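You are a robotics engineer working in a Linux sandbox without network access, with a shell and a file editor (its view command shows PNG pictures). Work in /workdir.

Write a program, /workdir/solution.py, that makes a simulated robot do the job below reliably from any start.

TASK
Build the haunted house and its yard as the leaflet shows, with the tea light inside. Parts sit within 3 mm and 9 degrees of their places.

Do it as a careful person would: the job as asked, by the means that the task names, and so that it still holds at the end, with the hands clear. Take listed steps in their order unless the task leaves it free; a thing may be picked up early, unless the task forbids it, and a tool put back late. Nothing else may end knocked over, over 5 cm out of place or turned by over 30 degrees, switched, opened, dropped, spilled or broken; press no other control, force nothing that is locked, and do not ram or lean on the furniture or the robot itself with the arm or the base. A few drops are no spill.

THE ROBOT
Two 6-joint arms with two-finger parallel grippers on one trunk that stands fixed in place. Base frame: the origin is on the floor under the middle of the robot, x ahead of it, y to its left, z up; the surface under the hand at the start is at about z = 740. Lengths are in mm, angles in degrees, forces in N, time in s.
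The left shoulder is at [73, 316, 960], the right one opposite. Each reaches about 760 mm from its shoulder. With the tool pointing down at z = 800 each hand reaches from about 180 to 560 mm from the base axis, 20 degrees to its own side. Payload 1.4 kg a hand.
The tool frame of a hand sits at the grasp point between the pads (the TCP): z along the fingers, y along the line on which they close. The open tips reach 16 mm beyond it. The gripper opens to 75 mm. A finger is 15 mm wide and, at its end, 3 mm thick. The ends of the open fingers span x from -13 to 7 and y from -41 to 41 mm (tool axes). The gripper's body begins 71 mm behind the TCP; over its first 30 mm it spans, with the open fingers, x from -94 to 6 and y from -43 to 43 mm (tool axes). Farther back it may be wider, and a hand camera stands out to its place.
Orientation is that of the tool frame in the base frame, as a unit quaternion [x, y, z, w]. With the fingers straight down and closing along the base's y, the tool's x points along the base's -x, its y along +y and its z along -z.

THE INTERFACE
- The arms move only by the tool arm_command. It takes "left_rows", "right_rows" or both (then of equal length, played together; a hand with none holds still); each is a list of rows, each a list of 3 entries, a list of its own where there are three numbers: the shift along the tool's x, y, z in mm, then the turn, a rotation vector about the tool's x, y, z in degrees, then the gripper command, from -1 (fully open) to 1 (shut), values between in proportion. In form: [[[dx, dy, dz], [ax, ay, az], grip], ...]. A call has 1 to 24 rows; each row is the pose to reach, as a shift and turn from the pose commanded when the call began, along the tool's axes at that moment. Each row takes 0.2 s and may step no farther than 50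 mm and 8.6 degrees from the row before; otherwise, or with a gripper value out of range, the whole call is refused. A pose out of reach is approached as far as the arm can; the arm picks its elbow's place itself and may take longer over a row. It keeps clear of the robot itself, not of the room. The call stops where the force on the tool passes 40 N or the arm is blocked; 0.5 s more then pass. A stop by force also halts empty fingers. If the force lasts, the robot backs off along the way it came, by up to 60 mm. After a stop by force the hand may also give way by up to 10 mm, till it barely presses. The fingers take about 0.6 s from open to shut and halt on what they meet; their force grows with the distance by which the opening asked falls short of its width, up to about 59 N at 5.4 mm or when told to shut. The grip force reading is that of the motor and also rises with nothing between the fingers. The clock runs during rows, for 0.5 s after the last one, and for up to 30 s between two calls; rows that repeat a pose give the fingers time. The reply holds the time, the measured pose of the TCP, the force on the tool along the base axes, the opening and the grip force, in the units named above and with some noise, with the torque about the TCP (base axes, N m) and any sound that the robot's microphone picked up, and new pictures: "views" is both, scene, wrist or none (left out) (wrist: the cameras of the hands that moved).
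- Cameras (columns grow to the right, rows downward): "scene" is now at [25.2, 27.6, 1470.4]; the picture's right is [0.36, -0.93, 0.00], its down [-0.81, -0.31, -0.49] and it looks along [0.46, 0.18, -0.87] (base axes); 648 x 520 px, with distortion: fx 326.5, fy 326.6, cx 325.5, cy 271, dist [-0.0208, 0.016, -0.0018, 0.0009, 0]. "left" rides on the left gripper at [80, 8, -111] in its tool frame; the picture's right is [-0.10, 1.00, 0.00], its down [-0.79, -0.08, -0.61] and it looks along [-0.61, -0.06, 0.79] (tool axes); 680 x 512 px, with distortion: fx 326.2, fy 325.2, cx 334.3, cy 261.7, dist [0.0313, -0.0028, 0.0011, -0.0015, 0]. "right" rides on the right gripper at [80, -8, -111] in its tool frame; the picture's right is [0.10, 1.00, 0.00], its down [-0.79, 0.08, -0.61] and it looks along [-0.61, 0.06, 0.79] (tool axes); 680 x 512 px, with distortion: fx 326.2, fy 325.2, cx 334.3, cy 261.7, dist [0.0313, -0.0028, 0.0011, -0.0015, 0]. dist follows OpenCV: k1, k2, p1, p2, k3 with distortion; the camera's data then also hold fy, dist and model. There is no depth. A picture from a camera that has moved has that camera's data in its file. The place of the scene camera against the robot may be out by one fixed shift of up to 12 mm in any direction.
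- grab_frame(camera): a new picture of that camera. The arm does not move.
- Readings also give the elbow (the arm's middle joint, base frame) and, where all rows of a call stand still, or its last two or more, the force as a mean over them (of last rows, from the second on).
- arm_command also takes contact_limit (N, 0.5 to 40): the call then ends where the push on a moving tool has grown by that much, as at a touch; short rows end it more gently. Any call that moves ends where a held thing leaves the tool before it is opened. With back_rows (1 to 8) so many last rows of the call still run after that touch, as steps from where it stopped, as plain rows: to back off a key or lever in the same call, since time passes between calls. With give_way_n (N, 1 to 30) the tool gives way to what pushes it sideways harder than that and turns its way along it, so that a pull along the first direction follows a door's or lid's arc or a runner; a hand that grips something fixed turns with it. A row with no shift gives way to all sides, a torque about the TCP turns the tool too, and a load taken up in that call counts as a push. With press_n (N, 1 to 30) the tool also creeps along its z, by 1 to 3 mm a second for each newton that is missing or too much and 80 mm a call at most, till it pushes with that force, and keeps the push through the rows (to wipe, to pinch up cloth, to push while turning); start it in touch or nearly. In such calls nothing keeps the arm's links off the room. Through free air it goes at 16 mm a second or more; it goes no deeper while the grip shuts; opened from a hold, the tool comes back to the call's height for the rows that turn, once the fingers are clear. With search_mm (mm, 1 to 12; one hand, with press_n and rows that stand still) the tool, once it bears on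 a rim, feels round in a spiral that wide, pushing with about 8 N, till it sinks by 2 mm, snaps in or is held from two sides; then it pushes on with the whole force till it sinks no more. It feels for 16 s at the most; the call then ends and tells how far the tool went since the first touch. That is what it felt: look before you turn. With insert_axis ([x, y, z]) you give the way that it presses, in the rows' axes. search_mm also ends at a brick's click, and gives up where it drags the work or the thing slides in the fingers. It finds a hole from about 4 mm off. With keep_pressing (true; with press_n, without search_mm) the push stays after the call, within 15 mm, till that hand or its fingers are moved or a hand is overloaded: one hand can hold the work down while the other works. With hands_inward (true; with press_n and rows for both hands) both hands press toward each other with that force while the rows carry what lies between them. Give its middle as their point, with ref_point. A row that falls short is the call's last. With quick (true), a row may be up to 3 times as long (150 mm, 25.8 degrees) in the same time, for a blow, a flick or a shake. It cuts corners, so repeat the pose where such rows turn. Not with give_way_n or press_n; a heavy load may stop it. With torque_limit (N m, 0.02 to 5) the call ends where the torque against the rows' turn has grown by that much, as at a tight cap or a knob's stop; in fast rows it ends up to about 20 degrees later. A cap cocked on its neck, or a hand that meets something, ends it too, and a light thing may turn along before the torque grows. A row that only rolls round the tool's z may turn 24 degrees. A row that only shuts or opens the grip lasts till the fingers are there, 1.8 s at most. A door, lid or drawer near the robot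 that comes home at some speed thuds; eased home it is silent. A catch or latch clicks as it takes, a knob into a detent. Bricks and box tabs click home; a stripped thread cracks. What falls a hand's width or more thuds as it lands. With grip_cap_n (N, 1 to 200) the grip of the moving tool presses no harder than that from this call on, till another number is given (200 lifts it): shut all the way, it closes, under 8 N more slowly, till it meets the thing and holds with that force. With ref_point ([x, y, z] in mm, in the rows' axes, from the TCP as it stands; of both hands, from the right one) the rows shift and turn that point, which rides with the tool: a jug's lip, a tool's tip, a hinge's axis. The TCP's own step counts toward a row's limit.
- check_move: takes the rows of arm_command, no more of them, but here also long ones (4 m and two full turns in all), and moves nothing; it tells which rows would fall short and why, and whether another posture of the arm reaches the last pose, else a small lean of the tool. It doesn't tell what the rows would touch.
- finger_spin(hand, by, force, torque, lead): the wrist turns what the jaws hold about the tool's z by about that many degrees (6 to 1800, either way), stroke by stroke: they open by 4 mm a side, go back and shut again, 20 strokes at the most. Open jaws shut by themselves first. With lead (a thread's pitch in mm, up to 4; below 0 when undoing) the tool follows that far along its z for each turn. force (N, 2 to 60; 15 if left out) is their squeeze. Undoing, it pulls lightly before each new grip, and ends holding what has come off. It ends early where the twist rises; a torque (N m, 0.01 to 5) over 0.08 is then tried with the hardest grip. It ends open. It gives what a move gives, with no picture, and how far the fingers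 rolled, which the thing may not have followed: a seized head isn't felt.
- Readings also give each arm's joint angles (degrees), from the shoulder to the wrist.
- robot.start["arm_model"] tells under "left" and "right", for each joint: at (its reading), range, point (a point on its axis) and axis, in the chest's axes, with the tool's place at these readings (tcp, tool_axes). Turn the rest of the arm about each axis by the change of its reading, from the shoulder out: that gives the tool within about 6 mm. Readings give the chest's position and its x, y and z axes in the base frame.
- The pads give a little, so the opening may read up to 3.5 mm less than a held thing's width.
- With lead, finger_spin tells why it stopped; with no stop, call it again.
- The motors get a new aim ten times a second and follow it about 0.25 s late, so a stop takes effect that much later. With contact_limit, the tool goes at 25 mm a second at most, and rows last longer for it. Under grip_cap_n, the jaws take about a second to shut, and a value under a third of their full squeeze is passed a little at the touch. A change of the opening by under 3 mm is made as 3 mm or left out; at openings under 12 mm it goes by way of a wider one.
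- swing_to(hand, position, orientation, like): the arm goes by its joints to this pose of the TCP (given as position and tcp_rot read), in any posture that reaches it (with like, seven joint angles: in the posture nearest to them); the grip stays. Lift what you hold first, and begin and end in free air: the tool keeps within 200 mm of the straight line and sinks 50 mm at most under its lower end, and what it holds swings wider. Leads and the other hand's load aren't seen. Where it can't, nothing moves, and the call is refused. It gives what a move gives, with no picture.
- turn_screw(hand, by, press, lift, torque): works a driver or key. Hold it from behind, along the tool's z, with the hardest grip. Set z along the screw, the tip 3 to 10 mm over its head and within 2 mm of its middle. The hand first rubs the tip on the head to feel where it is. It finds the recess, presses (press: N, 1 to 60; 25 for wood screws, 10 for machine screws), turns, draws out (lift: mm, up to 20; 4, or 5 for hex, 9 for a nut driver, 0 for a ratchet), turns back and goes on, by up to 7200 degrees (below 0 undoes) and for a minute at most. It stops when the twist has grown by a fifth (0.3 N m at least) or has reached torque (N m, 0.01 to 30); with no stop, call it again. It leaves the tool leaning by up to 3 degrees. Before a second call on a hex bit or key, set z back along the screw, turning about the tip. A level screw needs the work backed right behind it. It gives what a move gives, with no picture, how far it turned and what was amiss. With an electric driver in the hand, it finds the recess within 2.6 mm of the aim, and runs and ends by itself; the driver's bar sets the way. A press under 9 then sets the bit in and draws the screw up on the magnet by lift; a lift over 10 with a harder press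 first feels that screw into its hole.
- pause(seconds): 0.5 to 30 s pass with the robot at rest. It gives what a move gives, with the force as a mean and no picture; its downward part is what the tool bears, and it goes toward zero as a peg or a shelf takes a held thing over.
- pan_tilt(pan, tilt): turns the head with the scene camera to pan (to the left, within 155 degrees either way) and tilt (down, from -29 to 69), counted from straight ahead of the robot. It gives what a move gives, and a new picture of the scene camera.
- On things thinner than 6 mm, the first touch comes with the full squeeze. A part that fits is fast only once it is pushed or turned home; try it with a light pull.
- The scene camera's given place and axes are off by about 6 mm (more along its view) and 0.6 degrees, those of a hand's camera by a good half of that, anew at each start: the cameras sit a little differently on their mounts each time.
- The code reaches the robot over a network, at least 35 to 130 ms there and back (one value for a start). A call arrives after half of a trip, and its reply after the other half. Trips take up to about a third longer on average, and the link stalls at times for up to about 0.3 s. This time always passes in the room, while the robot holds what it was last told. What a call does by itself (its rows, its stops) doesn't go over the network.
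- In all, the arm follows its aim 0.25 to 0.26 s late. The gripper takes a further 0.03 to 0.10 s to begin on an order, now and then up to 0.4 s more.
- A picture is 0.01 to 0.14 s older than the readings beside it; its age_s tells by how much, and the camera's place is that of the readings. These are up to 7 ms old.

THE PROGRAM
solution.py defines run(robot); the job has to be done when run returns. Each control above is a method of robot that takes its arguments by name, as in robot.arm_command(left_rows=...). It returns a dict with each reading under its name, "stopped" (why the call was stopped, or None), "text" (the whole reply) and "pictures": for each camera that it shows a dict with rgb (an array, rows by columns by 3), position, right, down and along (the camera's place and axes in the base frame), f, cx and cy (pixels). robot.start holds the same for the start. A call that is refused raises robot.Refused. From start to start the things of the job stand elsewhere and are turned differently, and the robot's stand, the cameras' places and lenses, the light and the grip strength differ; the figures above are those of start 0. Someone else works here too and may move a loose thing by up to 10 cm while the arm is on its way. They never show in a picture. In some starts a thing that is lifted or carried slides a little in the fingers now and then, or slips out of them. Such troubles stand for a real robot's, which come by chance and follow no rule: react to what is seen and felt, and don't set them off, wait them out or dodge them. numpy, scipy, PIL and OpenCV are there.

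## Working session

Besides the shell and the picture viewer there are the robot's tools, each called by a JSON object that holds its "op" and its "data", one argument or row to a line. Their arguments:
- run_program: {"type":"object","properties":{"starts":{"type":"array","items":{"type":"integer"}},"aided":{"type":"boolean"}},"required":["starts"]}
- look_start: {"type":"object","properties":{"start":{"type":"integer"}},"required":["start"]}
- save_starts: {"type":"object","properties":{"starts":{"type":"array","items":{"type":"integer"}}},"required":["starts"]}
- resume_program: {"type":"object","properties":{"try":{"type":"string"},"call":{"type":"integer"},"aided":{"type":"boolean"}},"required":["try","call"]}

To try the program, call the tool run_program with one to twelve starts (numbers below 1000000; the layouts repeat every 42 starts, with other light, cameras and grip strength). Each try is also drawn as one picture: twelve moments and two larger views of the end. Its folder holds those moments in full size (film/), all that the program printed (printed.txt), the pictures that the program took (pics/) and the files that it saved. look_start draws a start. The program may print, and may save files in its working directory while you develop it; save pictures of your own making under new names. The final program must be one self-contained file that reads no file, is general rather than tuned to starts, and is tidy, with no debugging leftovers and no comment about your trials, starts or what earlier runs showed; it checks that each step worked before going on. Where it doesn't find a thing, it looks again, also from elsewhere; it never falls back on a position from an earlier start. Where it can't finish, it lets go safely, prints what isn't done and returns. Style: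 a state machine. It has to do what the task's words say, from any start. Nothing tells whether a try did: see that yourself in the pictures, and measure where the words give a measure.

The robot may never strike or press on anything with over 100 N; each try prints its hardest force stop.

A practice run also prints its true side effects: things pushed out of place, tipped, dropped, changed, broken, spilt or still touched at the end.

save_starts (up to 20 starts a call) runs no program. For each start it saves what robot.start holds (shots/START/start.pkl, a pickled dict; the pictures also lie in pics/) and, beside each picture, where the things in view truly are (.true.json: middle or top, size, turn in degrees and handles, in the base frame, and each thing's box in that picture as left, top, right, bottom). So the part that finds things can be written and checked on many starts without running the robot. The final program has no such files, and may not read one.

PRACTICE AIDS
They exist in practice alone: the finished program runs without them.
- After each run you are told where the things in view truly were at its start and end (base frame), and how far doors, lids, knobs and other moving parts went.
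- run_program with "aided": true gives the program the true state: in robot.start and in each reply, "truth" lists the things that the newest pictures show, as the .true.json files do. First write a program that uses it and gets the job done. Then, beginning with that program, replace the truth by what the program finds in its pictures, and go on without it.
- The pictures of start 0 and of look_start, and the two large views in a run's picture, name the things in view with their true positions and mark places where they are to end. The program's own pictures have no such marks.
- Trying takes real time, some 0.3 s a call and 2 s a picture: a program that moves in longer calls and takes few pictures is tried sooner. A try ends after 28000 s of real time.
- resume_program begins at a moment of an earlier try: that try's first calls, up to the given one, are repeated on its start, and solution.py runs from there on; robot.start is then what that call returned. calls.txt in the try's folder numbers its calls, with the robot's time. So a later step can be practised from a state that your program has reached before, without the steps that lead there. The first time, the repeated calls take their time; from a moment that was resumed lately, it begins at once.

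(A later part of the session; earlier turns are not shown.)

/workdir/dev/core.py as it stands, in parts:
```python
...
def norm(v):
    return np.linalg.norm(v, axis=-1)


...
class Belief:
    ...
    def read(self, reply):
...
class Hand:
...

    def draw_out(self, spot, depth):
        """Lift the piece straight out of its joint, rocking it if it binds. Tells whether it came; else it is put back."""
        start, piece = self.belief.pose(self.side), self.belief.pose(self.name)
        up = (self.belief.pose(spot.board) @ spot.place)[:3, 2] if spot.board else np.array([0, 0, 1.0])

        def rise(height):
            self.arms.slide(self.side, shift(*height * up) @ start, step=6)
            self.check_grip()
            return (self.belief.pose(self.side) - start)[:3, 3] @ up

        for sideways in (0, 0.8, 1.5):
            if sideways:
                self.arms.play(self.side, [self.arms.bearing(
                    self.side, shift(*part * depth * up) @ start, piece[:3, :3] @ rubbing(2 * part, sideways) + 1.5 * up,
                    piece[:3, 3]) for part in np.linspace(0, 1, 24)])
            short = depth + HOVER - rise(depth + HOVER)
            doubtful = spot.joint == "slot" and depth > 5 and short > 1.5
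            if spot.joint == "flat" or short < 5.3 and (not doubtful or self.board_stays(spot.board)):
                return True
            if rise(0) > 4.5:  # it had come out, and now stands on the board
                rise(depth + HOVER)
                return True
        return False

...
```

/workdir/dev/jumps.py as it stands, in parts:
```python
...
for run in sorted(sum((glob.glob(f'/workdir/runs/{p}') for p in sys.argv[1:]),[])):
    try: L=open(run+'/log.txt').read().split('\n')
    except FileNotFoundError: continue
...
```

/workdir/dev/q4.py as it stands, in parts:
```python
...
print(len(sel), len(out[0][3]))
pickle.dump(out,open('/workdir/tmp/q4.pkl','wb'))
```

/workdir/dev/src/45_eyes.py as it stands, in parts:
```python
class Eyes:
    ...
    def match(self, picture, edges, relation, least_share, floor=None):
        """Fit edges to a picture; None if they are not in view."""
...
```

```bash
cd /workdir/dev; cat > q4b.py <<'EOF'
import glob,pickle,sys,re,numpy as np
out=pickle.load(open('/workdir/tmp/q4.pkl','rb'))
lag={}
for run in sorted(glob.glob('/workdir/runs/0[23]*')):
    try: L=open(run+'/log.txt').read().split('\n')
    except FileNotFoundError: continue
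    for l in L:
        m=re.match(r' *([\d.]+) #(\d+) +([lr]) (\S+) rows \d+ lag \[(.*?)\]',l)
        if m: lag[run[-12:],int(m.group(2))]=(m.group(4),np.array(m.group(5).split(),float))
rows=[]
for run,n,h,q,m,F in out:
    if (run,n) in lag:
        who,d=lag[run,n]; rows.append((run,n,h,np.delete(q,2),m,F,who,d))
print(len(rows))
big=[r for r in rows if np.linalg.norm(r[7])>12 and not r[6].startswith(('follow','drag','draw_out'))]
for r in big: print(r[0],r[1],r[2],r[3].round(0),r[4],r[5],r[6],r[7])
import matplotlib; matplotlib.use('Agg'); import matplotlib.pyplot as plt
Q=np.array([r[3] for r in rows]); D=np.array([np.linalg.norm(r[7]) for r in rows]); M=np.array([np.linalg.norm(r[4]) for r in rows])
s=Q[:,3]>68
f,a=plt.subplots(1,3,figsize=(18,7))
a[0].scatter(Q[s,5],Q[s,3],c=np.minimum(M[s],1),cmap='jet',s=14); a[0].set_xlabel('q6'); a[0].set_ylabel('q4')
a[1].scatter(Q[s,4],Q[s,3],c=np.minimum(M[s],1),cmap='jet',s=14); a[1].set_xlabel('q5')
s=Q[:,3]>76
a[2].scatter(Q[s,5],Q[s,4],c=np.minimum(M[s],1),cmap='jet',s=14); a[2].set_xlabel('q6'); a[2].set_ylabel('q5')
plt.tight_layout(); plt.savefig('/workdir/tmp/q4.png',dpi=70)
EOF
python3 q4b.py
```

```text
24514
026_start296 145 left [  9.  34.  88.  57.  90. 106.] [0.15 0.14 0.03] [ 4.5 -0.4  6.5] slide<lower [ -2.1   0.2 -12.5]
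026_start297 265 left [ 12.  44.  78.  54.  70. 109.] [0.49 0.17 0.13] [4.8 0.1 6.6] slide<lower [ -0.6  -0.5 -13.1]
026_start305 285 right [ 39.  73.  31.  83. 107. 111.] [ 0.16  0.26 -0.02] [-0.5 -0.3  3.1] slide<insert [  1.1  -5.1 -13.7]
026_start308 126 left [23. 48. 74. 41. 82. 38.] [ 0.02  0.25 -0.07] [2.5 0.1 4.1] slide<hover [  1.2   1.4 -12.1]
026_start308 127 left [23. 48. 74. 41. 82. 38.] [ 0.04  0.23 -0.09] [1.3 0.8 4.6] slide<settle [  0.7   0.7 -12. ]
026_start308 128 left [23. 48. 74. 41. 82. 38.] [ 0.05  0.2  -0.08] [ 1.7 -0.1  4.9] slide<settle [  0.8   0.9 -12.1]
026_start308 130 left [23. 48. 75. 40. 81. 38.] [-0.12  0.21 -0.16] [-8.4  3.5  4.6] slide<land [  1.8   2.3 -16.9]
026_start308 137 left [23. 48. 74. 41. 81. 38.] [-0.12  0.24 -0.18] [-8.6  5.7  5.2] slide<land [  1.4   1.1 -16.9]
026_start308 144 left [23. 48. 74. 41. 81. 38.] [ 0.01  0.36 -0.07] [0.2 1.  5.1] slide<land [  1.5   2.6 -16.9]
026_start308 151 left [23. 48. 74. 40. 81. 38.] [-0.02  0.35 -0.07] [1.7 0.  5.9] slide<land [  0.6   2.2 -16.9]
026_start308 159 left [23. 47. 76. 38. 82. 38.] [-0.09  0.18 -0.08] [-4.5  4.2  4.5] slide<settle [ -4.7  -0.4 -12.3]
026_start308 160 left [23. 47. 76. 38. 82. 38.] [-0.04  0.18 -0.07] [ 3.8 -0.2  2.5] slide<settle [ -5.   -0.3 -12.9]
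026_start308 161 left [23. 47. 76. 38. 82. 38.] [-0.02  0.16 -0.09] [-1.6  1.4  3.8] slide<settle [ -5.   -0.6 -12.5]
026_start308 162 left [23. 47. 76. 38. 82. 38.] [ 0.03  0.4  -0.1 ] [6.3 0.3 6.3] slide<land [ -5.5  -0.  -18.9]
026_start308 165 left [23. 47. 76. 38. 82. 38.] [-0.01  0.23 -0.13] [6.6 0.  3.2] slide<hover [ -7.6  -0.9 -12.7]
026_start308 166 left [23. 46. 77. 37. 82. 38.] [-0.03  0.23 -0.12] [ 4.8 -0.2  4.9] slide<settle [ -7.5  -1.3 -12.6]
026_start308 167 left [23. 46. 77. 37. 82. 38.] [-0.05  0.07 -0.01] [-6.7  4.4  3.8] slide<settle [ -8.8  -0.6 -12.5]
026_start308 168 left [23. 46. 77. 37. 82. 38.] [-0.04  0.05 -0.01] [-8.2  5.   1.9] slide<settle [ -8.8  -0.4 -12.6]
026_start308 169 left [23. 46. 77. 37. 82. 38.] [ 0.04  0.29 -0.07] [-0.7  1.9  5.7] slide<land [ -7.5  -0.7 -18.4]
026_start308 172 left [23. 46. 77. 37. 82. 39.] [-0.04  0.16 -0.12] [0.9 2.  3.8] slide<hover [-11.1  -0.8 -12.5]
026_start308 173 left [23. 46. 77. 37. 82. 38.] [-0.04  0.21 -0.02] [-1.   1.4  2.2] slide<settle [ -9.2  -0.5 -12.8]
026_start308 174 left [23. 46. 77. 37. 82. 38.] [-0.02  0.21 -0.03] [2.1 0.5 4.2] slide<settle [-10.1  -0.6 -12.8]
026_start308 175 left [23. 46. 77. 37. 82. 38.] [-0.04  0.19  0.03] [4.6 0.  3.4] slide<settle [-10.7   0.  -13.2]
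026_start312 204 left [39. 44. 76. 56. 91. 53.] [ 0.08  0.12 -0.04] [ 3.8 -3.8  6.3] slide<lower [ -0.9  -0.4 -12.7]
026_start312 337 left [ 46.  34.  77.  54. 108.  58.] [ 0.09  0.11 -0.03] [ 2.  -3.2  5.4] slide<lower [ -1.2   2.9 -11.8]
026_start316 177 left [ 7. 53. 63. 64. 90. 96.] [0.07 0.08 0.03] [ 2.3 -0.5  4.7] slide<lower [ -1.7   0.2 -13.2]
026_start316 374 left [26. 42. 69. 50. 99. 25.] [0.08 0.1  0.03] [-2.7  1.2  5.3] slide<lower [ -3.5  -0.2 -12.4]
026_start319 199 left [50. 38. 81. 56. 97. 52.] [ 0.13 -0.1   0.01] [ 1.8 -2.6  6.4] slide<lower [  0.7   0.7 -12.7]
026_start322 141 left [ 18.  54.  56.  64.  78. 106.] [-0.03  0.07  0.  ] [-4.3  2.1  3.9] slide<lower [ -1.6   0.3 -12.6]
026_start322 154 left [ 18.  55.  60.  60.  79. 106.] [0.33 0.16 0.  ] [ 8.9 -1.8  5.8] slide<lower [ -2.1  -2.  -13.3]
026_start325 167 left [  7.  59.  41.  73.  62. -79.] [-0.1  -0.05 -0.06] [-0.6  3.6  7.8] slide<take_hold [  1.1 -11.4 -22.1]
026_start325 189 left [ 43.  29.  91.  45. 115.  50.] [-0.04  0.38 -0.03] [ 1.2 -2.4  6.2] slide<lower [ -0.1   0.8 -12.3]
026_start325 209 left [ 43.  31.  94.  39. 115.  50.] [0.14 0.14 0.07] [ 3.2 -5.1  5.6] slide<lower [ -1.6  -0.3 -12.6]
030_start336 128 left [ -3.  71.  30.  84. 120.  84.] [ 0.01 -0.04 -0.08] [ 0.2  0.7 -1.7] slide<rise [ 0.9  2.1 14.7]
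030_start336 129 left [ -3.  66.  36.  77. 120.  85.] [ 0.   -0.05 -0.06] [1.2 0.7 0. ] slide<rise [-14.2  -0.3 -12.2]
030_start336 166 left [-12.  75.  26.  73. 139.  70.] [ 0.01 -0.04 -0.01] [-5.2 -0.7 -0.5] slide<rise [ 4.3  1.4 12.6]
030_start336 167 left [-12.  71.  31.  68. 139.  70.] [-0.26  0.06  0.05] [8.6 0.7 3.9] slide<rise [ -5.1  -1.3 -18.1]
030_start336 168 left [-12.  76.  25.  74. 139.  70.] [ 0.02  0.13 -0.01] [10.2  2.  -0.3] slide<rise [ 5.6  0.2 10.8]
030_start336 184 left [ -1.  35. 102.  49.  39. -91.] [ 0.26 -0.03 -0.02] [-0.4  0.   5.5] slide<lower [ -1.5   0.7 -12.3]
030_start347 199 left [34. 45. 79. 62. 83. 53.] [ 0.14 -0.13 -0.04] [ 4.  -1.9  6.2] slide<lower [ -0.3   1.2 -12.1]
030_start352 159 left [  8.  59.  49.  64.  59. 104.] [0.31 0.12 0.01] [-0.6  0.5  3.4] slide<lower [  0.   -0.2 -13.5]
030_start352 209 left [ 26.  52.  61.  61.  80. -60.] [ 0.06  0.15 -0.03] [ 8.6 -5.   5. ] slide<lower [ -0.8   0.4 -13.3]
030_start367 204 left [48. 41. 82. 53. 98. 50.] [0.1  0.05 0.03] [ 3.9 -3.6  6.2] slide<lower [  0.1   1.5 -12.6]
030_start367 359 left [ 51.  37.  73.  60. 106.  51.] [0.06 0.08 0.03] [ 0.5 -1.3  5.1] slide<lower [  0.5   5.4 -11.3]
030_start367 368 left [ 51.  37.  73.  59. 106.  51.] [0.04 0.02 0.01] [ 0.7 -1.5  4.5] slide<lower [ -1.    4.4 -11.4]
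030_start372 180 left [ 15.  38.  82.  61.  92. 106.] [0.19 0.14 0.02] [ 7.4 -1.8  5.4] slide<lower [ -1.4   0.9 -12.7]
030_start372 184 left [ 16.  38.  82.  61.  92. 106.] [0.15 0.07 0.04] [2.2 0.3 5.4] slide<lower [ -1.7   1.2 -12.6]
030_start372 217 left [ 36.  34.  86.  67. 101. -54.] [-0.28  0.16 -0.05] [ 1.3 -1.6  6.6] slide<lower [  0.3   1.2 -12. ]
030_start373 146 left [ 6. 51. 66. 62. 87. 96.] [0.23 0.13 0.04] [ 4.2 -1.   5.5] slide<lower [ -1.7   1.1 -12.9]
030_start374 172 left [ 41.  39.  74.  66.  91. -25.] [-0.18 -0.05  0.03] [ 1.1 -2.1  5.9] slide<lower [  0.    1.  -12.2]
030_start374 189 left [ 41.  40.  79.  60.  91. -25.] [0.09 0.15 0.04] [ 5.8 -6.5  5.9] slide<lower [  0.    2.1 -12.7]
030_start374 193 left [ 41.  40.  79.  60.  91. -25.] [ 0.05  0.19 -0.02] [ 5.2 -5.8  4.6] slide<lower [ -0.4   2.  -12.4]
030_start374 197 left [ 41.  40.  79.  60.  91. -25.] [0.06 0.13 0.  ] [ 3.1 -3.7  6.6] slide<lower [ -0.7   2.4 -12.3]
030_start374 201 left [ 41.  40.  79.  60.  91. -25.] [ 0.02  0.13 -0.02] [ 4.6 -3.6  7.7] slide<lower [ -0.9   2.3 -12.5]
030_start374 384 left [  49.   48.   63.   61.  110. -108.] [-0.01  0.2   0.1 ] [ 1.5 -5.2  4.9] slide<lower [  1.   -0.3 -13.4]
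030_start377 197 left [  1.  24. 125.  21.  48. 102.] [ 0.32  0.16 -0.01] [-1.6  1.6  5.3] slide<lower [ -0.6   0.2 -12.2]
030_start377 375 left [ 32.  41.  70.  52. 101.  39.] [0.1  0.13 0.01] [ 5.1 -2.6  7.3] slide<lower [ -0.8   1.1 -12.4]
030_start377 385 left [ 32.  42.  69.  53. 101.  39.] [0.13 0.14 0.05] [ 3. -2.  7.] slide<lower [ -1.1   1.2 -12.1]
030_start392 231 left [ 36.  45.  68.  54.  72. -49.] [-0.1   0.06 -0.07] [ 5.3 -2.6  5.1] slide<lower [ -0.2   1.7 -12.5]
031_start421 412 left [ 47.  47.  61.  50. 110.  39.] [0.07 0.13 0.02] [ 4.2 -4.3  5. ] slide<lower [ -2.    2.  -12.3]
031_start423 219 left [  5.  60.  60.  38.  21. -62.] [0.35 0.11 0.01] [6.5 2.4 3.4] slide<lower [ -1.9   0.  -12.2]
031_start423 270 left [ 22.  49.  67.  56.  71. -60.] [ 0.01  0.09 -0.03] [ 7.2 -1.5  6.7] slide<lower [ -1.    1.3 -12.9]
031_start424 149 left [ 17.  48.  67.  62.  80. 104.] [0.13 0.13 0.05] [0.6 0.1 4.4] slide<lower [ -1.    1.1 -12.2]
031_start424 184 left [ 35.  42.  76.  61.  89. -58.] [-0.09  0.01 -0.08] [1.2 0.1 2.5] slide<lower [ -0.5   1.8 -12.3]
031_start428 144 left [ 14.  59.  55.  55.  59. 105.] [0.38 0.11 0.  ] [ 5.4 -0.2  4.2] slide<lower [ -1.9  -0.6 -12.9]
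031_start428 178 left [ 33.  52.  62.  58.  80. -58.] [ 0.15  0.17 -0.04] [ 3.5 -2.8  5.3] slide<lower [ -0.8   0.3 -12.8]
031_start429 122 left [-8. 62. 50. 75. 51. 81.] [ 0.89  0.07 -0.03] [5.8 2.2 7.2] slide<take_hold [ -5.8  -6.4 -19.2]
031_start429 124 left [-8. 62. 51. 74. 50. 82.] [1.06 0.04 0.03] [-6.8  0.   7.8] slide<settle [ -7.5  -5.7 -25.2]
031_start429 125 left [-8. 62. 51. 74. 50. 81.] [0.68 0.07 0.02] [-2.9  0.7  5.7] slide<settle [ -6.9  -4.  -24.3]
031_start429 126 left [-8. 62. 50. 75. 50. 81.] [ 0.69  0.   -0.02] [-8.9 -1.1  6.8] slide<settle [ -6.5  -3.2 -24.3]
031_start429 127 left [-8. 62. 50. 75. 50. 81.] [ 0.93  0.14 -0.02] [8.  3.5 6.9] slide<settle [ -8.7  -2.9 -26.6]
031_start429 128 left [-8. 62. 50. 76. 50. 81.] [0.9  0.07 0.04] [-1.7  0.4  8.3] jaws<take_hold [ -6.3  -2.4 -26.3]
031_start429 372 left [ 33.  44.  61.  64.  72. -54.] [0.14 0.   0.05] [ 0.9 -0.8  4.1] slide<lower [  1.5   1.3 -11.9]
031_start429 376 left [ 33.  44.  61.  64.  72. -54.] [0.14 0.05 0.01] [ 1.6 -0.6  5.9] slide<lower [  1.7   1.4 -12.6]
031_start429 475 left [ 45.  50.  64.  25. 124.  35.] [ 0.12  0.18 -0.04] [ 3.3 -1.9  4.3] slide<lower [ -4.6   0.5 -13.5]
031_start430 180 left [ 36.  46.  79.  66. 106. -49.] [-0.25  0.1   0.12] [ 2.1 -3.7  5. ] slide<lower [ -0.8   0.6 -12.1]
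031_start430 184 left [ 36.  46.  79.  66. 106. -49.] [-0.23  0.1   0.03] [-2.8  1.5  6.1] slide<lower [  1.1   1.8 -12.1]
031_start433 126 left [ 27.  43.  65.  68.  81. -55.] [-0.18  0.12 -0.02] [ 7.  -1.7  6.9] slide<lower [ -0.5   0.4 -12. ]
031_start433 136 left [ 27.  44.  69.  63.  81. -55.] [ 0.09  0.03 -0.03] [ 2.5 -1.1  5. ] slide<lower [ -1.4  -0.  -12.6]
031_start433 140 left [ 27.  44.  69.  62.  81. -55.] [0.12 0.12 0.01] [ 4.7 -3.   7.9] slide<lower [ -0.9   0.5 -12.8]
031_start435 139 left [ 27.  52.  65.  62.  78. -60.] [0.04 0.01 0.02] [ 0.6 -0.2  3.9] slide<lower [ -1.3   0.9 -12.7]
031_start435 143 left [ 26.  52.  65.  62.  78. -60.] [0.04 0.04 0.07] [ 0.9 -1.   6.5] slide<lower [ -1.2   1.8 -12.7]
031_start435 147 left [ 27.  52.  65.  62.  78. -60.] [ 0.05 -0.05 -0.09] [ 4.2 -2.5  5.5] slide<lower [ -2.3   1.  -12.7]
035_start438 323 left [  4.  64.  22.  78.  71. -82.] [ 0.   -1.    0.04] [-11.7  -0.3  -2.8] travel<go [-32.8   1.2 -14.3]
035_start438 386 left [39. 45. 75. 58. 91. 53.] [ 0.21 -0.04  0.04] [ 4.5 -4.4  6.9] slide<lower [ -0.3   1.6 -12.6]
035_start438 390 left [39. 45. 75. 58. 91. 53.] [ 0.06 -0.14  0.01] [1.1 0.1 4.3] slide<lower [ -0.1   1.1 -12.1]
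035_start441 161 left [ 6. 49. 64. 66. 90. 99.] [0.27 0.17 0.05] [6.2 0.1 7.5] slide<lower [ -1.   -1.5 -11.9]
035_start441 171 left [ 7. 51. 67. 60. 90. 98.] [ 0.06  0.04 -0.01] [-0.7  0.3  4.4] slide<lower [ -2.3  -1.6 -11.9]
035_start441 204 left [ 13.  32.  91.  58. 100. 105.] [0.   0.19 0.01] [ 3.3 -0.9  7.7] slide<lower [ -1.8   0.7 -12.3]
035_start442 179 left [ 14.  52.  56.  68.  80. -77.] [ 0.04  0.02 -0.04] [ 5.2 -1.5  5.6] slide<lower [  1.1   1.3 -12.9]
035_start443 158 left [ 68.  31.  92.  53.  89. -17.] [0.17 0.06 0.01] [ 1.5 -3.7  7.1] slide<lower [ -1.    1.1 -12.2]
035_start443 191 left [ 57.  39.  79.  58.  90. -28.] [-0.06  0.09  0.  ] [ 3.7 -4.6  7.2] slide<lower [ -0.8   0.9 -12. ]
035_start446 188 left [ 41.  49.  63.  59.  82. -47.] [-0.02  0.13 -0.01] [ 5.3 -5.5  6.6] slide<lower [ -1.7   0.4 -12.9]
035_start446 216 left [ 38.  47.  60.  55. 102.  37.] [0.11 0.24 0.02] [ 5.2 -4.9  6.7] slide<lower [  0.7   0.2 -13.3]
035_start446 428 left [ 53.  51.  65.  26. 128.  42.] [0.08 0.05 0.04] [ 0.1 -2.   2.6] slide<lower [ -1.4   1.4 -12.1]
035_start449 557 right [ 41.  35. 102.  39.  93. -50.] [-0.16  0.8  -0.05] [ 2.7  3.2 10.8] slide<insert [ -2.7  -2.8 -22.8]
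035_start449 571 right [ 41.  35. 103.  39.  93. -50.] [-0.09  0.75 -0.03] [ 0.3 -0.2 13.4] slide<insert [  0.3  -1.  -22.1]
035_start449 586 right [ 41.  34. 103.  39.  93. -49.] [-0.07  0.72 -0.01] [-0.9 -0.1 12. ] slide<insert [  1.2  -0.4 -22.3]
035_start449 603 right [ 41.  34. 103.  39.  93. -50.] [-0.08  0.66  0.03] [-0.2 -0.5 11.6] slide<insert [  1.    0.1 -21.8]
035_start449 617 right [ 41.  34. 103.  39.  93. -50.] [ 0.04  0.67 -0.06] [-2.4 -1.9 11.6] slide<insert [  2.4   0.7 -21.5]
035_start449 632 right [ 41.  35. 103.  40.  93. -50.] [ 0.15  0.63 -0.02] [-3.  -2.6 11.1] slide<insert [  3.1   1.7 -21.1]
035_start450 188 left [ 26.  44.  71.  63.  91. -66.] [-0.18  0.17 -0.03] [ 4.7 -2.6  6.7] slide<lower [ -1.5   1.1 -12.8]
036_start449 231 left [ 21.  51.  64.  65.  80. -76.] [ 0.01  0.02 -0.05] [-1.3  0.8  3. ] slide<lower [ -1.5   0.6 -12.6]
036_start452 386 left [ 33.  43.  68.  43. 106.  33.] [ 0.1   0.17 -0.05] [ 2.3 -1.9  5.2] slide<lower [ -3.4   0.8 -12.5]
036_start454 178 left [  8.  61.  59.  46.  22. -69.] [0.16 0.1  0.  ] [9.8 3.2 1.8] slide<lower [ -2.6  -0.8 -12. ]
036_start455 169 left [ 37.  38.  82.  53.  82. -41.] [-0.06  0.03 -0.07] [ 3.5 -3.7  7.6] slide<lower [ -1.3   1.8 -12.5]
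036_start459 161 left [ 34.  47.  66.  59.  83. -49.] [0.1  0.22 0.04] [ 6.3 -4.9  7.2] slide<lower [ -0.9   1.4 -12.3]
036_start459 303 left [ 37.  44.  60.  68.  83. -47.] [ 0.09 -0.02 -0.02] [ 2.5 -2.3  5.2] slide<lower [ -0.5  -0.5 -12.1]
036_start460 236 left [ 35.  42.  69.  61.  83. -58.] [ 0.06  0.19 -0.11] [ 5.5 -4.5  7.6] slide<lower [ -0.    0.5 -12.6]
036_start460 249 left [ 35.  44.  72.  56.  83. -58.] [0.12 0.22 0.  ] [ 2.8 -2.2  5.9] slide<lower [ -1.8  -0.5 -12.9]
036_start469 141 left [ 30.  47.  66.  47.  65. -53.] [ 0.23  0.16 -0.03] [ 8.5 -3.1  4.8] slide<lower [ -1.5   0.5 -12.6]
036_start469 145 left [ 30.  48.  66.  48.  65. -53.] [0.12 0.12 0.06] [ 3.9 -1.5  4.9] slide<lower [ -1.2   0.4 -13.5]
036_start480 178 left [  4.  66.  19.  78.  72. -82.] [-0.06 -1.13  0.05] [-7.   0.6 -2.5] travel<go [-39.9   4.2 -10. ]
036_start480 225 left [ -4.  63.  28.  81.  91. -90.] [ 0.   -0.71  0.06] [-5.3  0.2 -4.6] travel<go [-22.8  -2.8   0.6]
036_start480 227 left [ -4.  58.  41.  71.  92. -91.] [-0.18  0.3   0.02] [ 0.2 -0.5 13.6] slide<take_hold [-17.9  -3.3 -52.3]
036_start480 229 left [ -4.  57.  43.  70.  93. -91.] [-0.14  0.2   0.  ] [-6.2 -2.5 13.2] slide<settle [-20.4  -1.3 -60.6]
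036_start480 230 left [ -4.  58.  42.  71.  94. -91.] [-0.11  0.17  0.04] [-8.  -2.1 12. ] slide<settle [-21.6  -1.6 -60.5]
036_start480 231 left [ -4.  58.  42.  70.  94. -90.] [-0.1   0.27  0.03] [-2.5 -1.6 14.8] slide<settle [-20.8  -1.7 -60.5]
036_start480 232 left [ -4.  57.  44.  70.  94. -91.] [-0.1   0.28  0.06] [ 1.9 -2.2 14.4] slide<settle [-20.9  -1.7 -60.7]
036_start480 233 left [ -4.  62.  28.  81.  92. -91.] [ 0.1  -0.69  0.  ] [-11.4  -0.3  -4.4] slide<take_hold [-22.5  -5.2  -5. ]
036_start480 237 left [ -4.  53.  50.  70.  92. -90.] [-0.15  0.01 -0.07] [ 3.2 -0.5 14. ] slide<take_hold [  0.9  -0.3 -39.3]
036_start480 239 left [ -4.  53.  51.  70.  93. -90.] [-0.12 -0.02 -0.07] [-0.5 -1.  12.4] slide<settle [ -0.5  -0.8 -39.6]
036_start480 240 left [ -4.  52.  52.  69.  93. -90.] [-0.07  0.01  0.03] [ 2.5 -1.9 11.3] slide<settle [ -0.3  -0.5 -39.8]
036_start480 241 left [ -4.  52.  52.  69.  93. -90.] [-0.02 -0.09  0.04] [-10.1  -1.3   8.8] slide<settle [  0.4  -0.3 -39.1]
036_start480 242 left [ -4.  53.  51.  70.  93. -90.] [-0.06 -0.06 -0.01] [-8.6 -3.2  9.4] slide<settle [  0.   -0.8 -39.4]
036_start480 266 left [43. 39. 84. 48. 99. 56.] [0.21 0.27 0.01] [ 2.8 -1.9  6.4] slide<lower [ -0.8   0.8 -12.4]
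036_start491 176 right [ 32.  65.  42.  12.  44. -24.] [ 0.06 -0.07  0.03] [-8.6 -5.  -1.8] slide<settle [ 3.3 -0.9 11.7]Traceback (most recent call last):
  File "/workdir/dev/q4b.py", line 17, in <module>
    import matplotlib; matplotlib.use('Agg'); import matplotlib.pyplot as plt
    ^^^^^^^^^^^^^^^^^
ModuleNotFoundError: No module named 'matplotlib'
```

```bash
cd /workdir/dev; cat > q4c.py <<'EOF'
import pickle,numpy as np
out=pickle.load(open('/workdir/tmp/q4.pkl','rb'))
rows=[(o[0],o[1],o[2],np.delete(o[3],2),o[4]) for o in out]
Q=np.array([r[3] for r in rows]); M=np.array([np.linalg.norm(r[4]) for r in rows])
print('q6 bin: n(q4>76) n(q4>80) n(q4>84) max q4')
for a in range(-120,120,15):
    s=(Q[:,5]>=a)&(Q[:,5]<a+15)
    print(a,(s&(Q[:,3]>76)).sum(),(s&(Q[:,3]>80)).sum(),(s&(Q[:,3]>84)).sum(),Q[s,3].max())
print()
for r,m in zip(rows,M):
    if r[3][3]>77.5 and abs(r[3][5])>55 and (r[3][5]<0): print(r[0],r[1],r[2],r[3].round(0),r[4])
EOF
python3 q4c.py | head -120
```

```text
q6 bin: n(q4>76) n(q4>80) n(q4>84) max q4
-120 39 21 5 88.2
-105 51 25 9 87.1
-90 76 21 8 85.9
-75 46 8 3 84.6
-60 85 21 5 86.1
-45 32 13 3 84.9
-30 9 1 0 82.1
-15 15 1 0 82.4
0 23 7 2 87.0
15 60 30 7 86.9
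30 24 10 3 85.6
45 37 11 3 87.7
60 17 6 2 85.4
75 49 24 10 87.3
90 94 30 5 85.7
105 36 8 2 86.4

026_start297 185 left [  0.  61.  41.  78.  70. -85.] [ 0.06 -0.01  0.05]
026_start297 243 left [  1.  63.  34.  85. 110. -84.] [ 0.    0.02 -0.02]
026_start297 502 left [ -14.   43.   72.   80.   41. -106.] [ 0.    0.03 -0.01]
026_start305 144 left [  1.  66.  33.  78.  72. -88.] [ 0.04 -0.08  0.06]
026_start305 181 left [ -2.  66.  30.  80. 101. -92.] [0.   0.   0.02]
026_start308 51 right [ -2.  56.  77.  81. 105. -71.] [-0.03 -0.04 -0.04]
026_start312 148 left [  4.  62.  29.  81.  71. -82.] [ 0.05 -0.03  0.03]
026_start312 180 left [ -1.  62.  33.  78.  91. -87.] [ 0.01 -0.03  0.  ]
026_start316 216 left [ 29.  44.  67.  78. 108. -60.] [-0.01 -0.08  0.04]
026_start316 352 left [ 31.  64.  30.  85.  91. -60.] [-0.06 -0.05 -0.01]
026_start319 147 left [ 22.  51.  48.  83.  89. -68.] [ 0.04 -0.07  0.02]
026_start319 505 left [  68.   61.   53.   82.   94. -109.] [-0.01  0.03 -0.03]
026_start319 509 left [  68.   63.   53.   81.   94. -109.] [-0.03 -0.06  0.08]
026_start319 510 left [  68.   63.   53.   81.   94. -109.] [0.01 0.03 0.04]
026_start319 513 left [  68.   64.   51.   82.   94. -109.] [ 0.   -0.04  0.  ]
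026_start322 164 left [  2.  58.  33.  78. 100. -79.] [-0.03 -0.1   0.04]
026_start322 165 left [  1.  65.  32.  78. 101. -88.] [-0.01  0.05  0.02]
026_start322 634 right [ -3.  67.  32.  79.  78. -94.] [ 0.03 -0.05 -0.06]
026_start325 165 left [  7.  62.  28.  84.  62. -81.] [ 0.05 -0.05  0.02]
026_start325 219 left [ -8.  64.  32.  86.  61. -98.] [-0.03  0.05 -0.01]
026_start325 225 left [ -6.  63.  41.  80.  61. -97.] [ 0.01 -0.06  0.04]
026_start325 397 right [  6.  41.  76.  78.  50. -58.] [-0.04 -0.02 -0.01]
026_start327 601 right [  8.  65.  34.  80.  70. -84.] [-0.04  0.06  0.05]
030_start336 132 left [  6.  47.  57.  78.  60. -83.] [-0.03 -0.02  0.05]
030_start336 136 left [  6.  48.  58.  78.  61. -83.] [-0.05  0.07  0.03]
030_start336 153 left [  5.  48.  56.  80.  61. -85.] [-0.01 -0.09  0.03]
030_start336 343 left [ 30.  63.  42.  82.  90. -61.] [-0.05 -0.01  0.  ]
030_start336 347 left [ -14.   40.   66.   85.   71. -108.] [ 0.02 -0.03  0.03]
030_start336 352 left [ -13.   41.   74.   78.   71. -107.] [ 0.01 -0.02  0.  ]
030_start343 346 right [ 22.  62.  46.  78.  66. -74.] [-0.02  0.04 -0.01]
030_start347 140 left [  1.  66.  33.  78.  71. -89.] [0.03 0.   0.03]
030_start347 173 left [ -2.  66.  31.  80. 101. -93.] [0.03 0.03 0.02]
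030_start352 181 left [-10.  54.  42.  80.  76. -84.] [-0.07  0.08  0.05]
030_start352 182 left [ -12.   60.   41.   81.   79. -107.] [ 0.    0.01 -0.01]
030_start352 189 left [ -12.   60.   44.   78.   79. -106.] [ 0.03 -0.08 -0.03]
030_start352 344 left [ 29.  47.  48.  78.  80. -58.] [ 0.02 -0.02  0.03]
030_start352 360 left [ 28.  49.  43.  83.  80. -59.] [ 0.   -0.09 -0.01]
030_start356 105 left [ 16.  49.  49.  78.  88. -70.] [ 0.04 -0.03  0.05]
030_start356 175 left [-10.  45.  56.  78.  68. -96.] [ 0.03 -0.03  0.03]
030_start356 176 left [-10.  45.  56.  78.  68. -96.] [0.03 0.   0.02]
030_start367 145 left [  7.  60.  33.  82.  61. -81.] [ 0.04 -0.03  0.01]
030_start367 180 left [ -1.  60.  31.  87.  80. -90.] [ 0.04 -0.09  0.02]
030_start367 339 right [ 23.  55.  61.  78.  28. -61.] [ 0.02  0.02 -0.02]
030_start367 612 left [ 64.  47.  52.  80.  95. -78.] [0.02 0.04 0.03]
030_start367 613 left [  67.   61.   54.   82.   96. -111.] [0.05 0.02 0.02]
030_start367 614 right [ -4.  41.  98.  81.  37. -94.] [-0.06  0.    0.07]
030_start367 617 left [  67.   61.   56.   80.   98. -111.] [0.03 0.08 0.03]
030_start367 618 left [  67.   61.   56.   80.   98. -111.] [-0.02  0.07  0.02]
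030_start367 619 left [  67.   61.   56.   79.   98. -111.] [-0.03 -0.01 -0.02]
030_start367 620 left [  67.   61.   56.   79.   99. -111.] [0.   0.12 0.02]
030_start367 623 left [  68.   62.   54.   80.   98. -111.] [ 0.07  0.06 -0.03]
030_start372 195 left [ -5.  53.  48.  79. 102. -85.] [0.01 0.   0.1 ]
030_start372 196 left [  -6.   54.   45.   80.  103. -101.] [-0.01 -0.01  0.04]
030_start373 336 left [ 30.  53.  47.  78.  87. -60.] [-0.05 -0.04 -0.02]
030_start374 123 left [  9.  51.  46.  81.  81. -76.] [ 0.03 -0.01  0.05]
030_start374 152 left [ -4.  49.  52.  78.  91. -88.] [-0.02 -0.01  0.01]
030_start377 21 right [ 32.  53.  71.  78.  94. -80.] [-0.03  0.09 -0.01]
030_start377 130 left [  3.  62.  29.  86.  88. -89.] [ 0.01 -0.03  0.06]
030_start377 160 left [  1.  67.  35.  78. 127. -91.] [-0.04  0.02  0.06]
030_start392 212 left [ -9.  61.  31.  84.  69. -83.] [-0.02  0.07  0.  ]
030_start392 622 right [  2.  67.  32.  80.  68. -84.] [-0.03  0.01 -0.02]
031_start422 140 left [ -2.  50.  50.  80.  91. -94.] [0.02 0.04 0.  ]
031_start422 183 left [  1.  62.  35.  81.  41. -90.] [ 0.02 -0.06  0.04]
031_start422 187 left [  2.  62.  38.  78.  41. -89.] [ 0.21  0.01 -0.03]
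031_start422 188 left [  2.  62.  37.  79.  41. -90.] [-0.01 -0.07 -0.03]
031_start422 189 left [  2.  62.  37.  78.  41. -89.] [ 0.03 -0.08 -0.01]
031_start422 190 left [  2.  62.  38.  78.  41. -90.] [0.   0.05 0.02]
031_start422 211 left [ -2.  63.  34.  84.  41. -95.] [ 0.02 -0.05  0.01]
031_start422 214 left [ -18.   61.   30.   88.   91. -111.] [-0.04 -0.03 -0.02]
031_start422 223 left [ 21.  42.  58.  79.  90. -71.] [-0.03  0.   -0.03]
031_start422 448 left [ -18.   36.   75.   80.   63. -114.] [0.03 0.03 0.04]
031_start423 232 left [-18.  61.  41.  81.  80. -91.] [-0.02 -0.01  0.02]
031_start423 237 left [-23.  57.  38.  87.  70. -96.] [ 0.03 -0.03  0.05]
031_start425 417 right [ 63.  54.  44.  79. 103. -84.] [ 0.03  0.04 -0.02]
031_start425 418 right [  69.   69.   40.   84.  103. -112.] [-0.05  0.    0.  ]
031_start425 422 right [  69.   69.   43.   81.  103. -112.] [-0.06  0.01 -0.05]
031_start425 423 right [  69.   70.   42.   81.  103. -113.] [ 0.   -0.01  0.  ]
031_start425 426 right [  69.   71.   41.   82.  103. -112.] [-0.08  0.06 -0.03]
031_start428 155 left [ -4.  56.  39.  83.  78. -81.] [ 0.04 -0.05  0.05]
031_start428 156 left [ -5.  56.  38.  84.  79. -96.] [ 0.04 -0.03  0.05]
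031_start428 318 left [ 35.  48.  43.  80.  81. -55.] [-0.01 -0.04 -0.03]
031_start428 376 right [ 23.  62.  31.  80.  72. -66.] [ 0.01 -0.1  -0.03]
031_start429 133 left [  8.  55.  40.  84.  77. -66.] [-0.03  0.03  0.04]
031_start429 134 left [ 10.  55.  39.  85.  80. -79.] [-0.04  0.    0.01]
031_start429 205 left [ -10.   55.   50.   79.   70. -100.] [ 0.02 -0.01  0.03]
031_start430 156 left [ 24.  50.  50.  78.  90. -62.] [ 0.   -0.05  0.01]
031_start430 159 left [ -5.  63.  30.  82. 110. -89.] [-0.01  0.03  0.05]
031_start432 10 left [ 31.  50.  59.  80.  78. -55.] [0.04 0.   0.03]
031_start432 150 left [ -6.  55.  42.  84.  90. -89.] [-0.06  0.07  0.04]
031_start432 151 left [ -7.  56.  40.  85.  90. -97.] [-0.05  0.06  0.05]
031_start433 115 left [ 27.  44.  52.  80.  81. -55.] [0.04 0.08 0.02]
031_start435 121 left [ 27.  50.  50.  79.  79. -60.] [0.05 0.04 0.  ]
031_start435 161 left [  -9.   60.   42.   82.   87. -100.] [-0.02 -0.05  0.06]
031_start435 166 left [  -9.   61.   44.   80.   88. -100.] [ 0.01 -0.05  0.05]
031_start435 353 left [  -8.   35.   77.   78.   58. -101.] [0.08 0.   0.02]
035_start438 323 left [  4.  64.  22.  78.  71. -82.] [ 0.   -1.    0.04]
035_start438 329 left [ 10.  66.  30.  78.  82. -76.] [-0.04 -0.05  0.  ]
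035_start438 363 left [ -1.  63.  33.  78.  91. -87.] [0.01 0.02 0.03]
035_start439 118 left [ -2.  60.  44.  80.  90. -93.] [-0.06  0.06 -0.02]
035_start439 182 left [ -14.   64.   35.   82.  100. -104.] [0.01 0.   0.  ]
035_start439 188 left [ -15.   66.   36.   80.  100. -105.] [-0.07  0.    0.  ]
035_start439 190 left [ 24.  43.  64.  81. 100. -72.] [ 0.04  0.03 -0.01]
```

```bash
cd /workdir/dev; cat src/25_bodies.py; ./lg 036_start480 170 250 -m | head -90
```

```text
ROOF_SLOPE, DORMER = 41.63, 16.0
SHAPES["roof board"] = [  # x down the slope from the slots' middle, z up from the underside
    Prism([(-32.1, -52)] + [p for y in np.arange(-45.5, 46, 13) for p in arc(36.9, y, 6.5, 6.5, -90, 60, 6)]
          + [(36.9, 52), (-32.1, 52)], 0, THICK, "dark", [oblong(0, y, 15.6, SLOT) for y in (-42, 42)]),
    Prism(oblong(1, 0, 26, 24), THICK, THICK + DORMER, "hidden"),
    Prism(oblong(1, 0, 23, 21), THICK + DORMER, THICK + DORMER + 0.1, "lit")]
SHAPES["tea light"] = [Prism(circle(0, 0, 19, 32), 0, 18, "lit", burnt=False),
                       Prism(circle(0, 0, 4.5, 10), 18, 37, "hidden")]
SHAPES["rack"] = [Prism(oblong(0, 0, 260, 290), -BOARD, 0, step=6)]


@lru_cache(maxsize=None)
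def kind_of(name):
    return next(kind for kind in SHAPES if kind in name)


def skin_of(kind):
    """Points on a piece's edges."""
    return np.concatenate([apply(prism.frame, np.c_[rim, np.full(len(rim), level)])
                           for prism in SHAPES[kind] for level in (prism.low, prism.high)
                           for rim in (prism.outline, prism.points[~prism.in_hole][::2])])


SKINS = {kind: skin_of(kind) for kind in SHAPES}


# --------------------------------------------------------------------------
# The room that the robot takes up
# --------------------------------------------------------------------------


class Hull:
    """A convex solid, given by its corners."""

    def __init__(self, corners, spacing):
        self.corners = np.array(corners, float)
        hull = ConvexHull(self.corners)
        self.planes = np.unique(hull.equations.round(4), axis=0)
        dense = []
        for a, b, c in self.corners[hull.simplices]:
            n = int(max(norm(b - a), norm(c - a), norm(c - b)) * 3 / spacing) + 1
            dense += [a + (b - a) * i / n + (c - a) * j / n for i in range(n + 1) for j in range(n + 1 - i)]
        dense = np.array(dense)
        skin, far = list(self.corners), norm(dense[:, None] - self.corners).min(1)
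        while far.max() > 0.7 * spacing:
            skin.append(dense[far.argmax()])
            far = np.minimum(far, norm(dense - skin[-1]))
        self.skin = np.array(skin)

    def distance(self, points):
        return (points @ self.planes[:, :3].T + self.planes[:, 3]).max(-1)

    def hides(self, points, eye, margin):
        here = points @ self.planes[:, :3].T + self.planes[:, 3] - margin
        there = self.planes[:, :3] @ eye + self.planes[:, 3] - margin
        cut = here / np.where(here == there, 1e-9, here - there)
        first = np.where(here > 0, np.where(there > 0, 2, cut), 0).max(1)
        return first < np.where((here <= 0) & (there > 0), cut, 1).min(1)


def block(x, y, z):
    return [(i, j, k) for i in x for j in y for k in z]


FINGER_CUTS = [block((-5, 6.5), (0, 2.5), (15.5,)), block((-25, 6.5), (0, 6), (-9,)),
               block((-73, 6.5), (0, 23), (-52,)), block((-94, 6.5), (0, 29), (-71,))]
FINGER = [Hull(a + b, spacing) for a, b, spacing in zip(FINGER_CUTS, FINGER_CUTS[1:], (5, 9, 13))]
HOUSING = [Hull(block((-94, 6), (-46, 46), (-101, -66)), 14),
           Hull([(x, y, z) for x, y in circle(-44, 0, 36, 8) for z in (-175, -101)], 20)]
CAMERA_BOX = block((-15, 15), (-15, 15), (-28, 2))
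CAMERA = {hand: [Hull(apply(camera_mount(hand), CAMERA_BOX), 12),
                 Hull(block((-10,), (-6, 8), (-140, -124)) + list(apply(camera_mount(hand), block((-8, 8), (-8, 8), (-14,)))), 16)]
          for hand in SIDE}


def hand_solids(hand, opening):
    """The hand's solids, each with its frame in the tool's."""
    jaws = [np.diag([1.0, side, 1, 1]) @ shift(y=opening / 2) for side in (1, -1)]
    return [(hull, jaw) for jaw in jaws for hull in FINGER] + [(hull, np.eye(4)) for hull in HOUSING + CAMERA[hand]]


@lru_cache(maxsize=64)
def hand_skin(hand, opening):
    return np.concatenate([apply(frame, hull.skin) for hull, frame in hand_solids(hand, opening)])


ARM_BALLS = ([(1, (0, 0, z), 42) for z in (0, 55, 110, 165, 215)] + [(2, (0, 0, 0), 55), (2, (-55, 0, 15), 55)]
             + [(2, (-60, 0, z), 42) for z in (70, 115, 160, 200)]
             + [(3, (0, 0, 0), 48), (3, (0, 0, 36), 48), (3, (-58, 0, 70), 44), (4, (0, 0, 0), 42)])  # link, middle, radius
ARM_RADII = np.array([radius for _, _, radius in ARM_BALLS], float)
ARM_BERTHS = ARM_RADII + ([0] * 5 + [30] * 2 + [12] * 4 + [0] * 4)  # the robot keeps the other arm well off an elbow


def arm_balls(frames):
    return np.stack([apply(frames[link], [point])[..., 0, :] for link, point, _ in ARM_BALLS], -2)
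344#170 l follow<rightx12 w 3.2 state [1.0 1.0 -0.3 -0.1 -0.4 -0.2] edge [1.0 1.0 -8.0]
344#172 GLANCE press_home right wall aim [0.0 -2.0] read [1.0 1.0 -8.0] seen [-0.2 0.1 -7.4] state [-0.2 0.1 0.4 -0.5 -0.3 -0.1]
344#172 INSERT right wall left slot manner 1 OK 11s
344#172 RELEASE right wall cpu 125
345#173 l relax<let_gox2 w 3.2
346#174 l jaws<let_gox2 w 13.2
349#175 l slide<withdrawx8 w 13.2
349#175 CHECK right wall cpu 125
349#176 offset right wall [0.3 1.1]
349#176 EXAMINE window gable cpu 126
349#177 strayed [] of ['left roof board', 'right roof board']
349#177 PLAN window gable cpu 126
349#177 hop window gable left grasp 40 cost 2.2 to place
349#177 PICK window gable cpu 127
353#178 l travel<gox13 w 21.2
353#179 l fingers: NO sh 0.45 am 41 su 0 d [0.0 -0.0 -0.0 -0.0 0.0 -0.0]
353#179 l left rack: NO sh 0.08 am 48 su 1 d [0.3 -1.3 0.1 -0.2 -0.0 0.0]
353#179 PRINT pick: the left rack is not where it was
353#179 RECOVER window gable cpu 127
353#179 SURVEY window gable cpu 127
359#180 l travel<parkx20 w 21.2
363#181 r travel<parkx17 w 47.2
363#182 CALIBRATE window gable cpu 128
363#182 EXAMINE window gable cpu 128
363#183 strayed [] of ['left roof board', 'right roof board']
363#183 PLAN window gable cpu 128
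363#183 hop window gable left grasp 42 cost 3.2 to place
363#183 PICK window gable cpu 129
370#184 l travel<gox24 w 21.2
373#186 l slide<take_holdx7 w 21.2
374#188 l slide<settlex2 w 21.2
375#189 l slide<settlex2 w 21.2
377#190 l jaws<take_holdx2 w 3.2
378#191 l slide<risex5 w 3.2
378#191 drawn window gable True
378#191 CARRY window gable cpu 131
383#192 l travel<gox22 w 3.2
383#192 FIT window gable cpu 131
388#193 r travel<post_watcherx16 w 47.2
389#196 l slide<hoverx2 w 3.2 state [-0.3 -0.0 73.3 0.0 0.2 0.3]
390#197 l slide<lowerx3 w 3.2 state [-0.5 0.4 63.3 0.2 0.2 -0.1]
392#198 l slide<lowerx3 w 3.2 state [-1.4 0.7 52.9 0.2 0.3 0.2]
393#199 l slide<lowerx3 w 3.2 state [-0.8 1.3 42.9 0.1 -0.0 -0.0]
394#200 l slide<lowerx3 w 3.2 state [-1.1 0.3 31.9 -0.0 0.3 0.3]
395#201 l slide<lowerx3 w 3.2 state [-0.4 0.9 21.0 0.2 0.2 -0.3]
396#202 l slide<lowerx3 w 3.2 state [-0.6 0.6 10.7 0.1 0.2 0.1]
398#203 l slide<lowerx3 w 3.2 state [-1.2 1.0 1.2 0.1 0.2 0.0]
398#205 GLANCE press_home window gable aim [0.0 -0.0] read [-1.3 1.0 -68.8] seen [0.5 0.4 -68.5] state [0.5 0.4 1.5 0.1 0.1 0.1]
398#205 INSERT window gable left lap manner 0 OK 10s
398#205 RELEASE window gable cpu 132
399#206 l relax<let_gox2 w 3.2
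400#207 l jaws<let_gox2 w 13.2
403#208 l slide<withdrawx11 w 13.2
403#208 CHECK window gable cpu 133
403#209 offset window gable [0.5 0.5]
403#209 EXAMINE door gable cpu 133
403#210 strayed [] of ['left roof board', 'right roof board']
403#210 PLAN door gable cpu 133
403#210 ARRANGE door gable cpu 147
422#211 l travel<gox16 w 21.2
422#212 l fingers: NO sh 0.42 am 38 su 0 d [0.0 0.0 -0.0 -0.0 -0.0 0.0]
425#213 l slide<take_holdx7 w 21.2
425#214 l fingers: NO sh 0.37 am 34 su 0 d [0.0 -0.0 0.0 -0.0 0.0 0.0]
426#215 l slide<settlex2 w 21.2
427#216 l slide<settlex2 w 21.2
428#217 l jaws<take_holdx2 w 3.2
430#218 l drag<arrangex5 w 3.2
431#219 l relax<let_gox2 w 3.2
432#220 l jaws<let_gox2 w 13.2
435#221 l slide<withdrawx9 w 13.2
435#222 l fingers: NO sh 0.46 am 41 su 0 d [0.0 0.0 -0.0 -0.0 0.0 0.0]
435#222 EXAMINE door gable cpu 149
435#223 strayed [] of ['left roof board', 'right roof board']
435#223 PLAN door gable cpu 150
435#223 hop door gable left grasp 44 cost 0.4 to place
435#223 PICK door gable cpu 150
444#225 l travel<gox30 w 21.2
446#227 l slide<take_holdx7 w 21.0
446#228 l door gable: NO sh 0.13 am 26 su 5 d [0.2 1.0 0.1 0.1 -0.0 -0.1]
449#229 l slide<settlex6 w 21.0
451#230 l slide<settlex5 w 21.0
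453#231 l slide<settlex5 w 21.0
454#232 l slide<settlex5 w 21.0
456#233 l slide<take_holdx7 w 21.2
456#233 PRINT pick: the hand is held up at the door gable
456#233 RECOVER door gable cpu 152
456#233 CALIBRATE door gable cpu 152
456#233 EXAMINE door gable cpu 152
456#234 strayed [] of ['left roof board', 'right roof board']
456#234 PLAN door gable cpu 152
```

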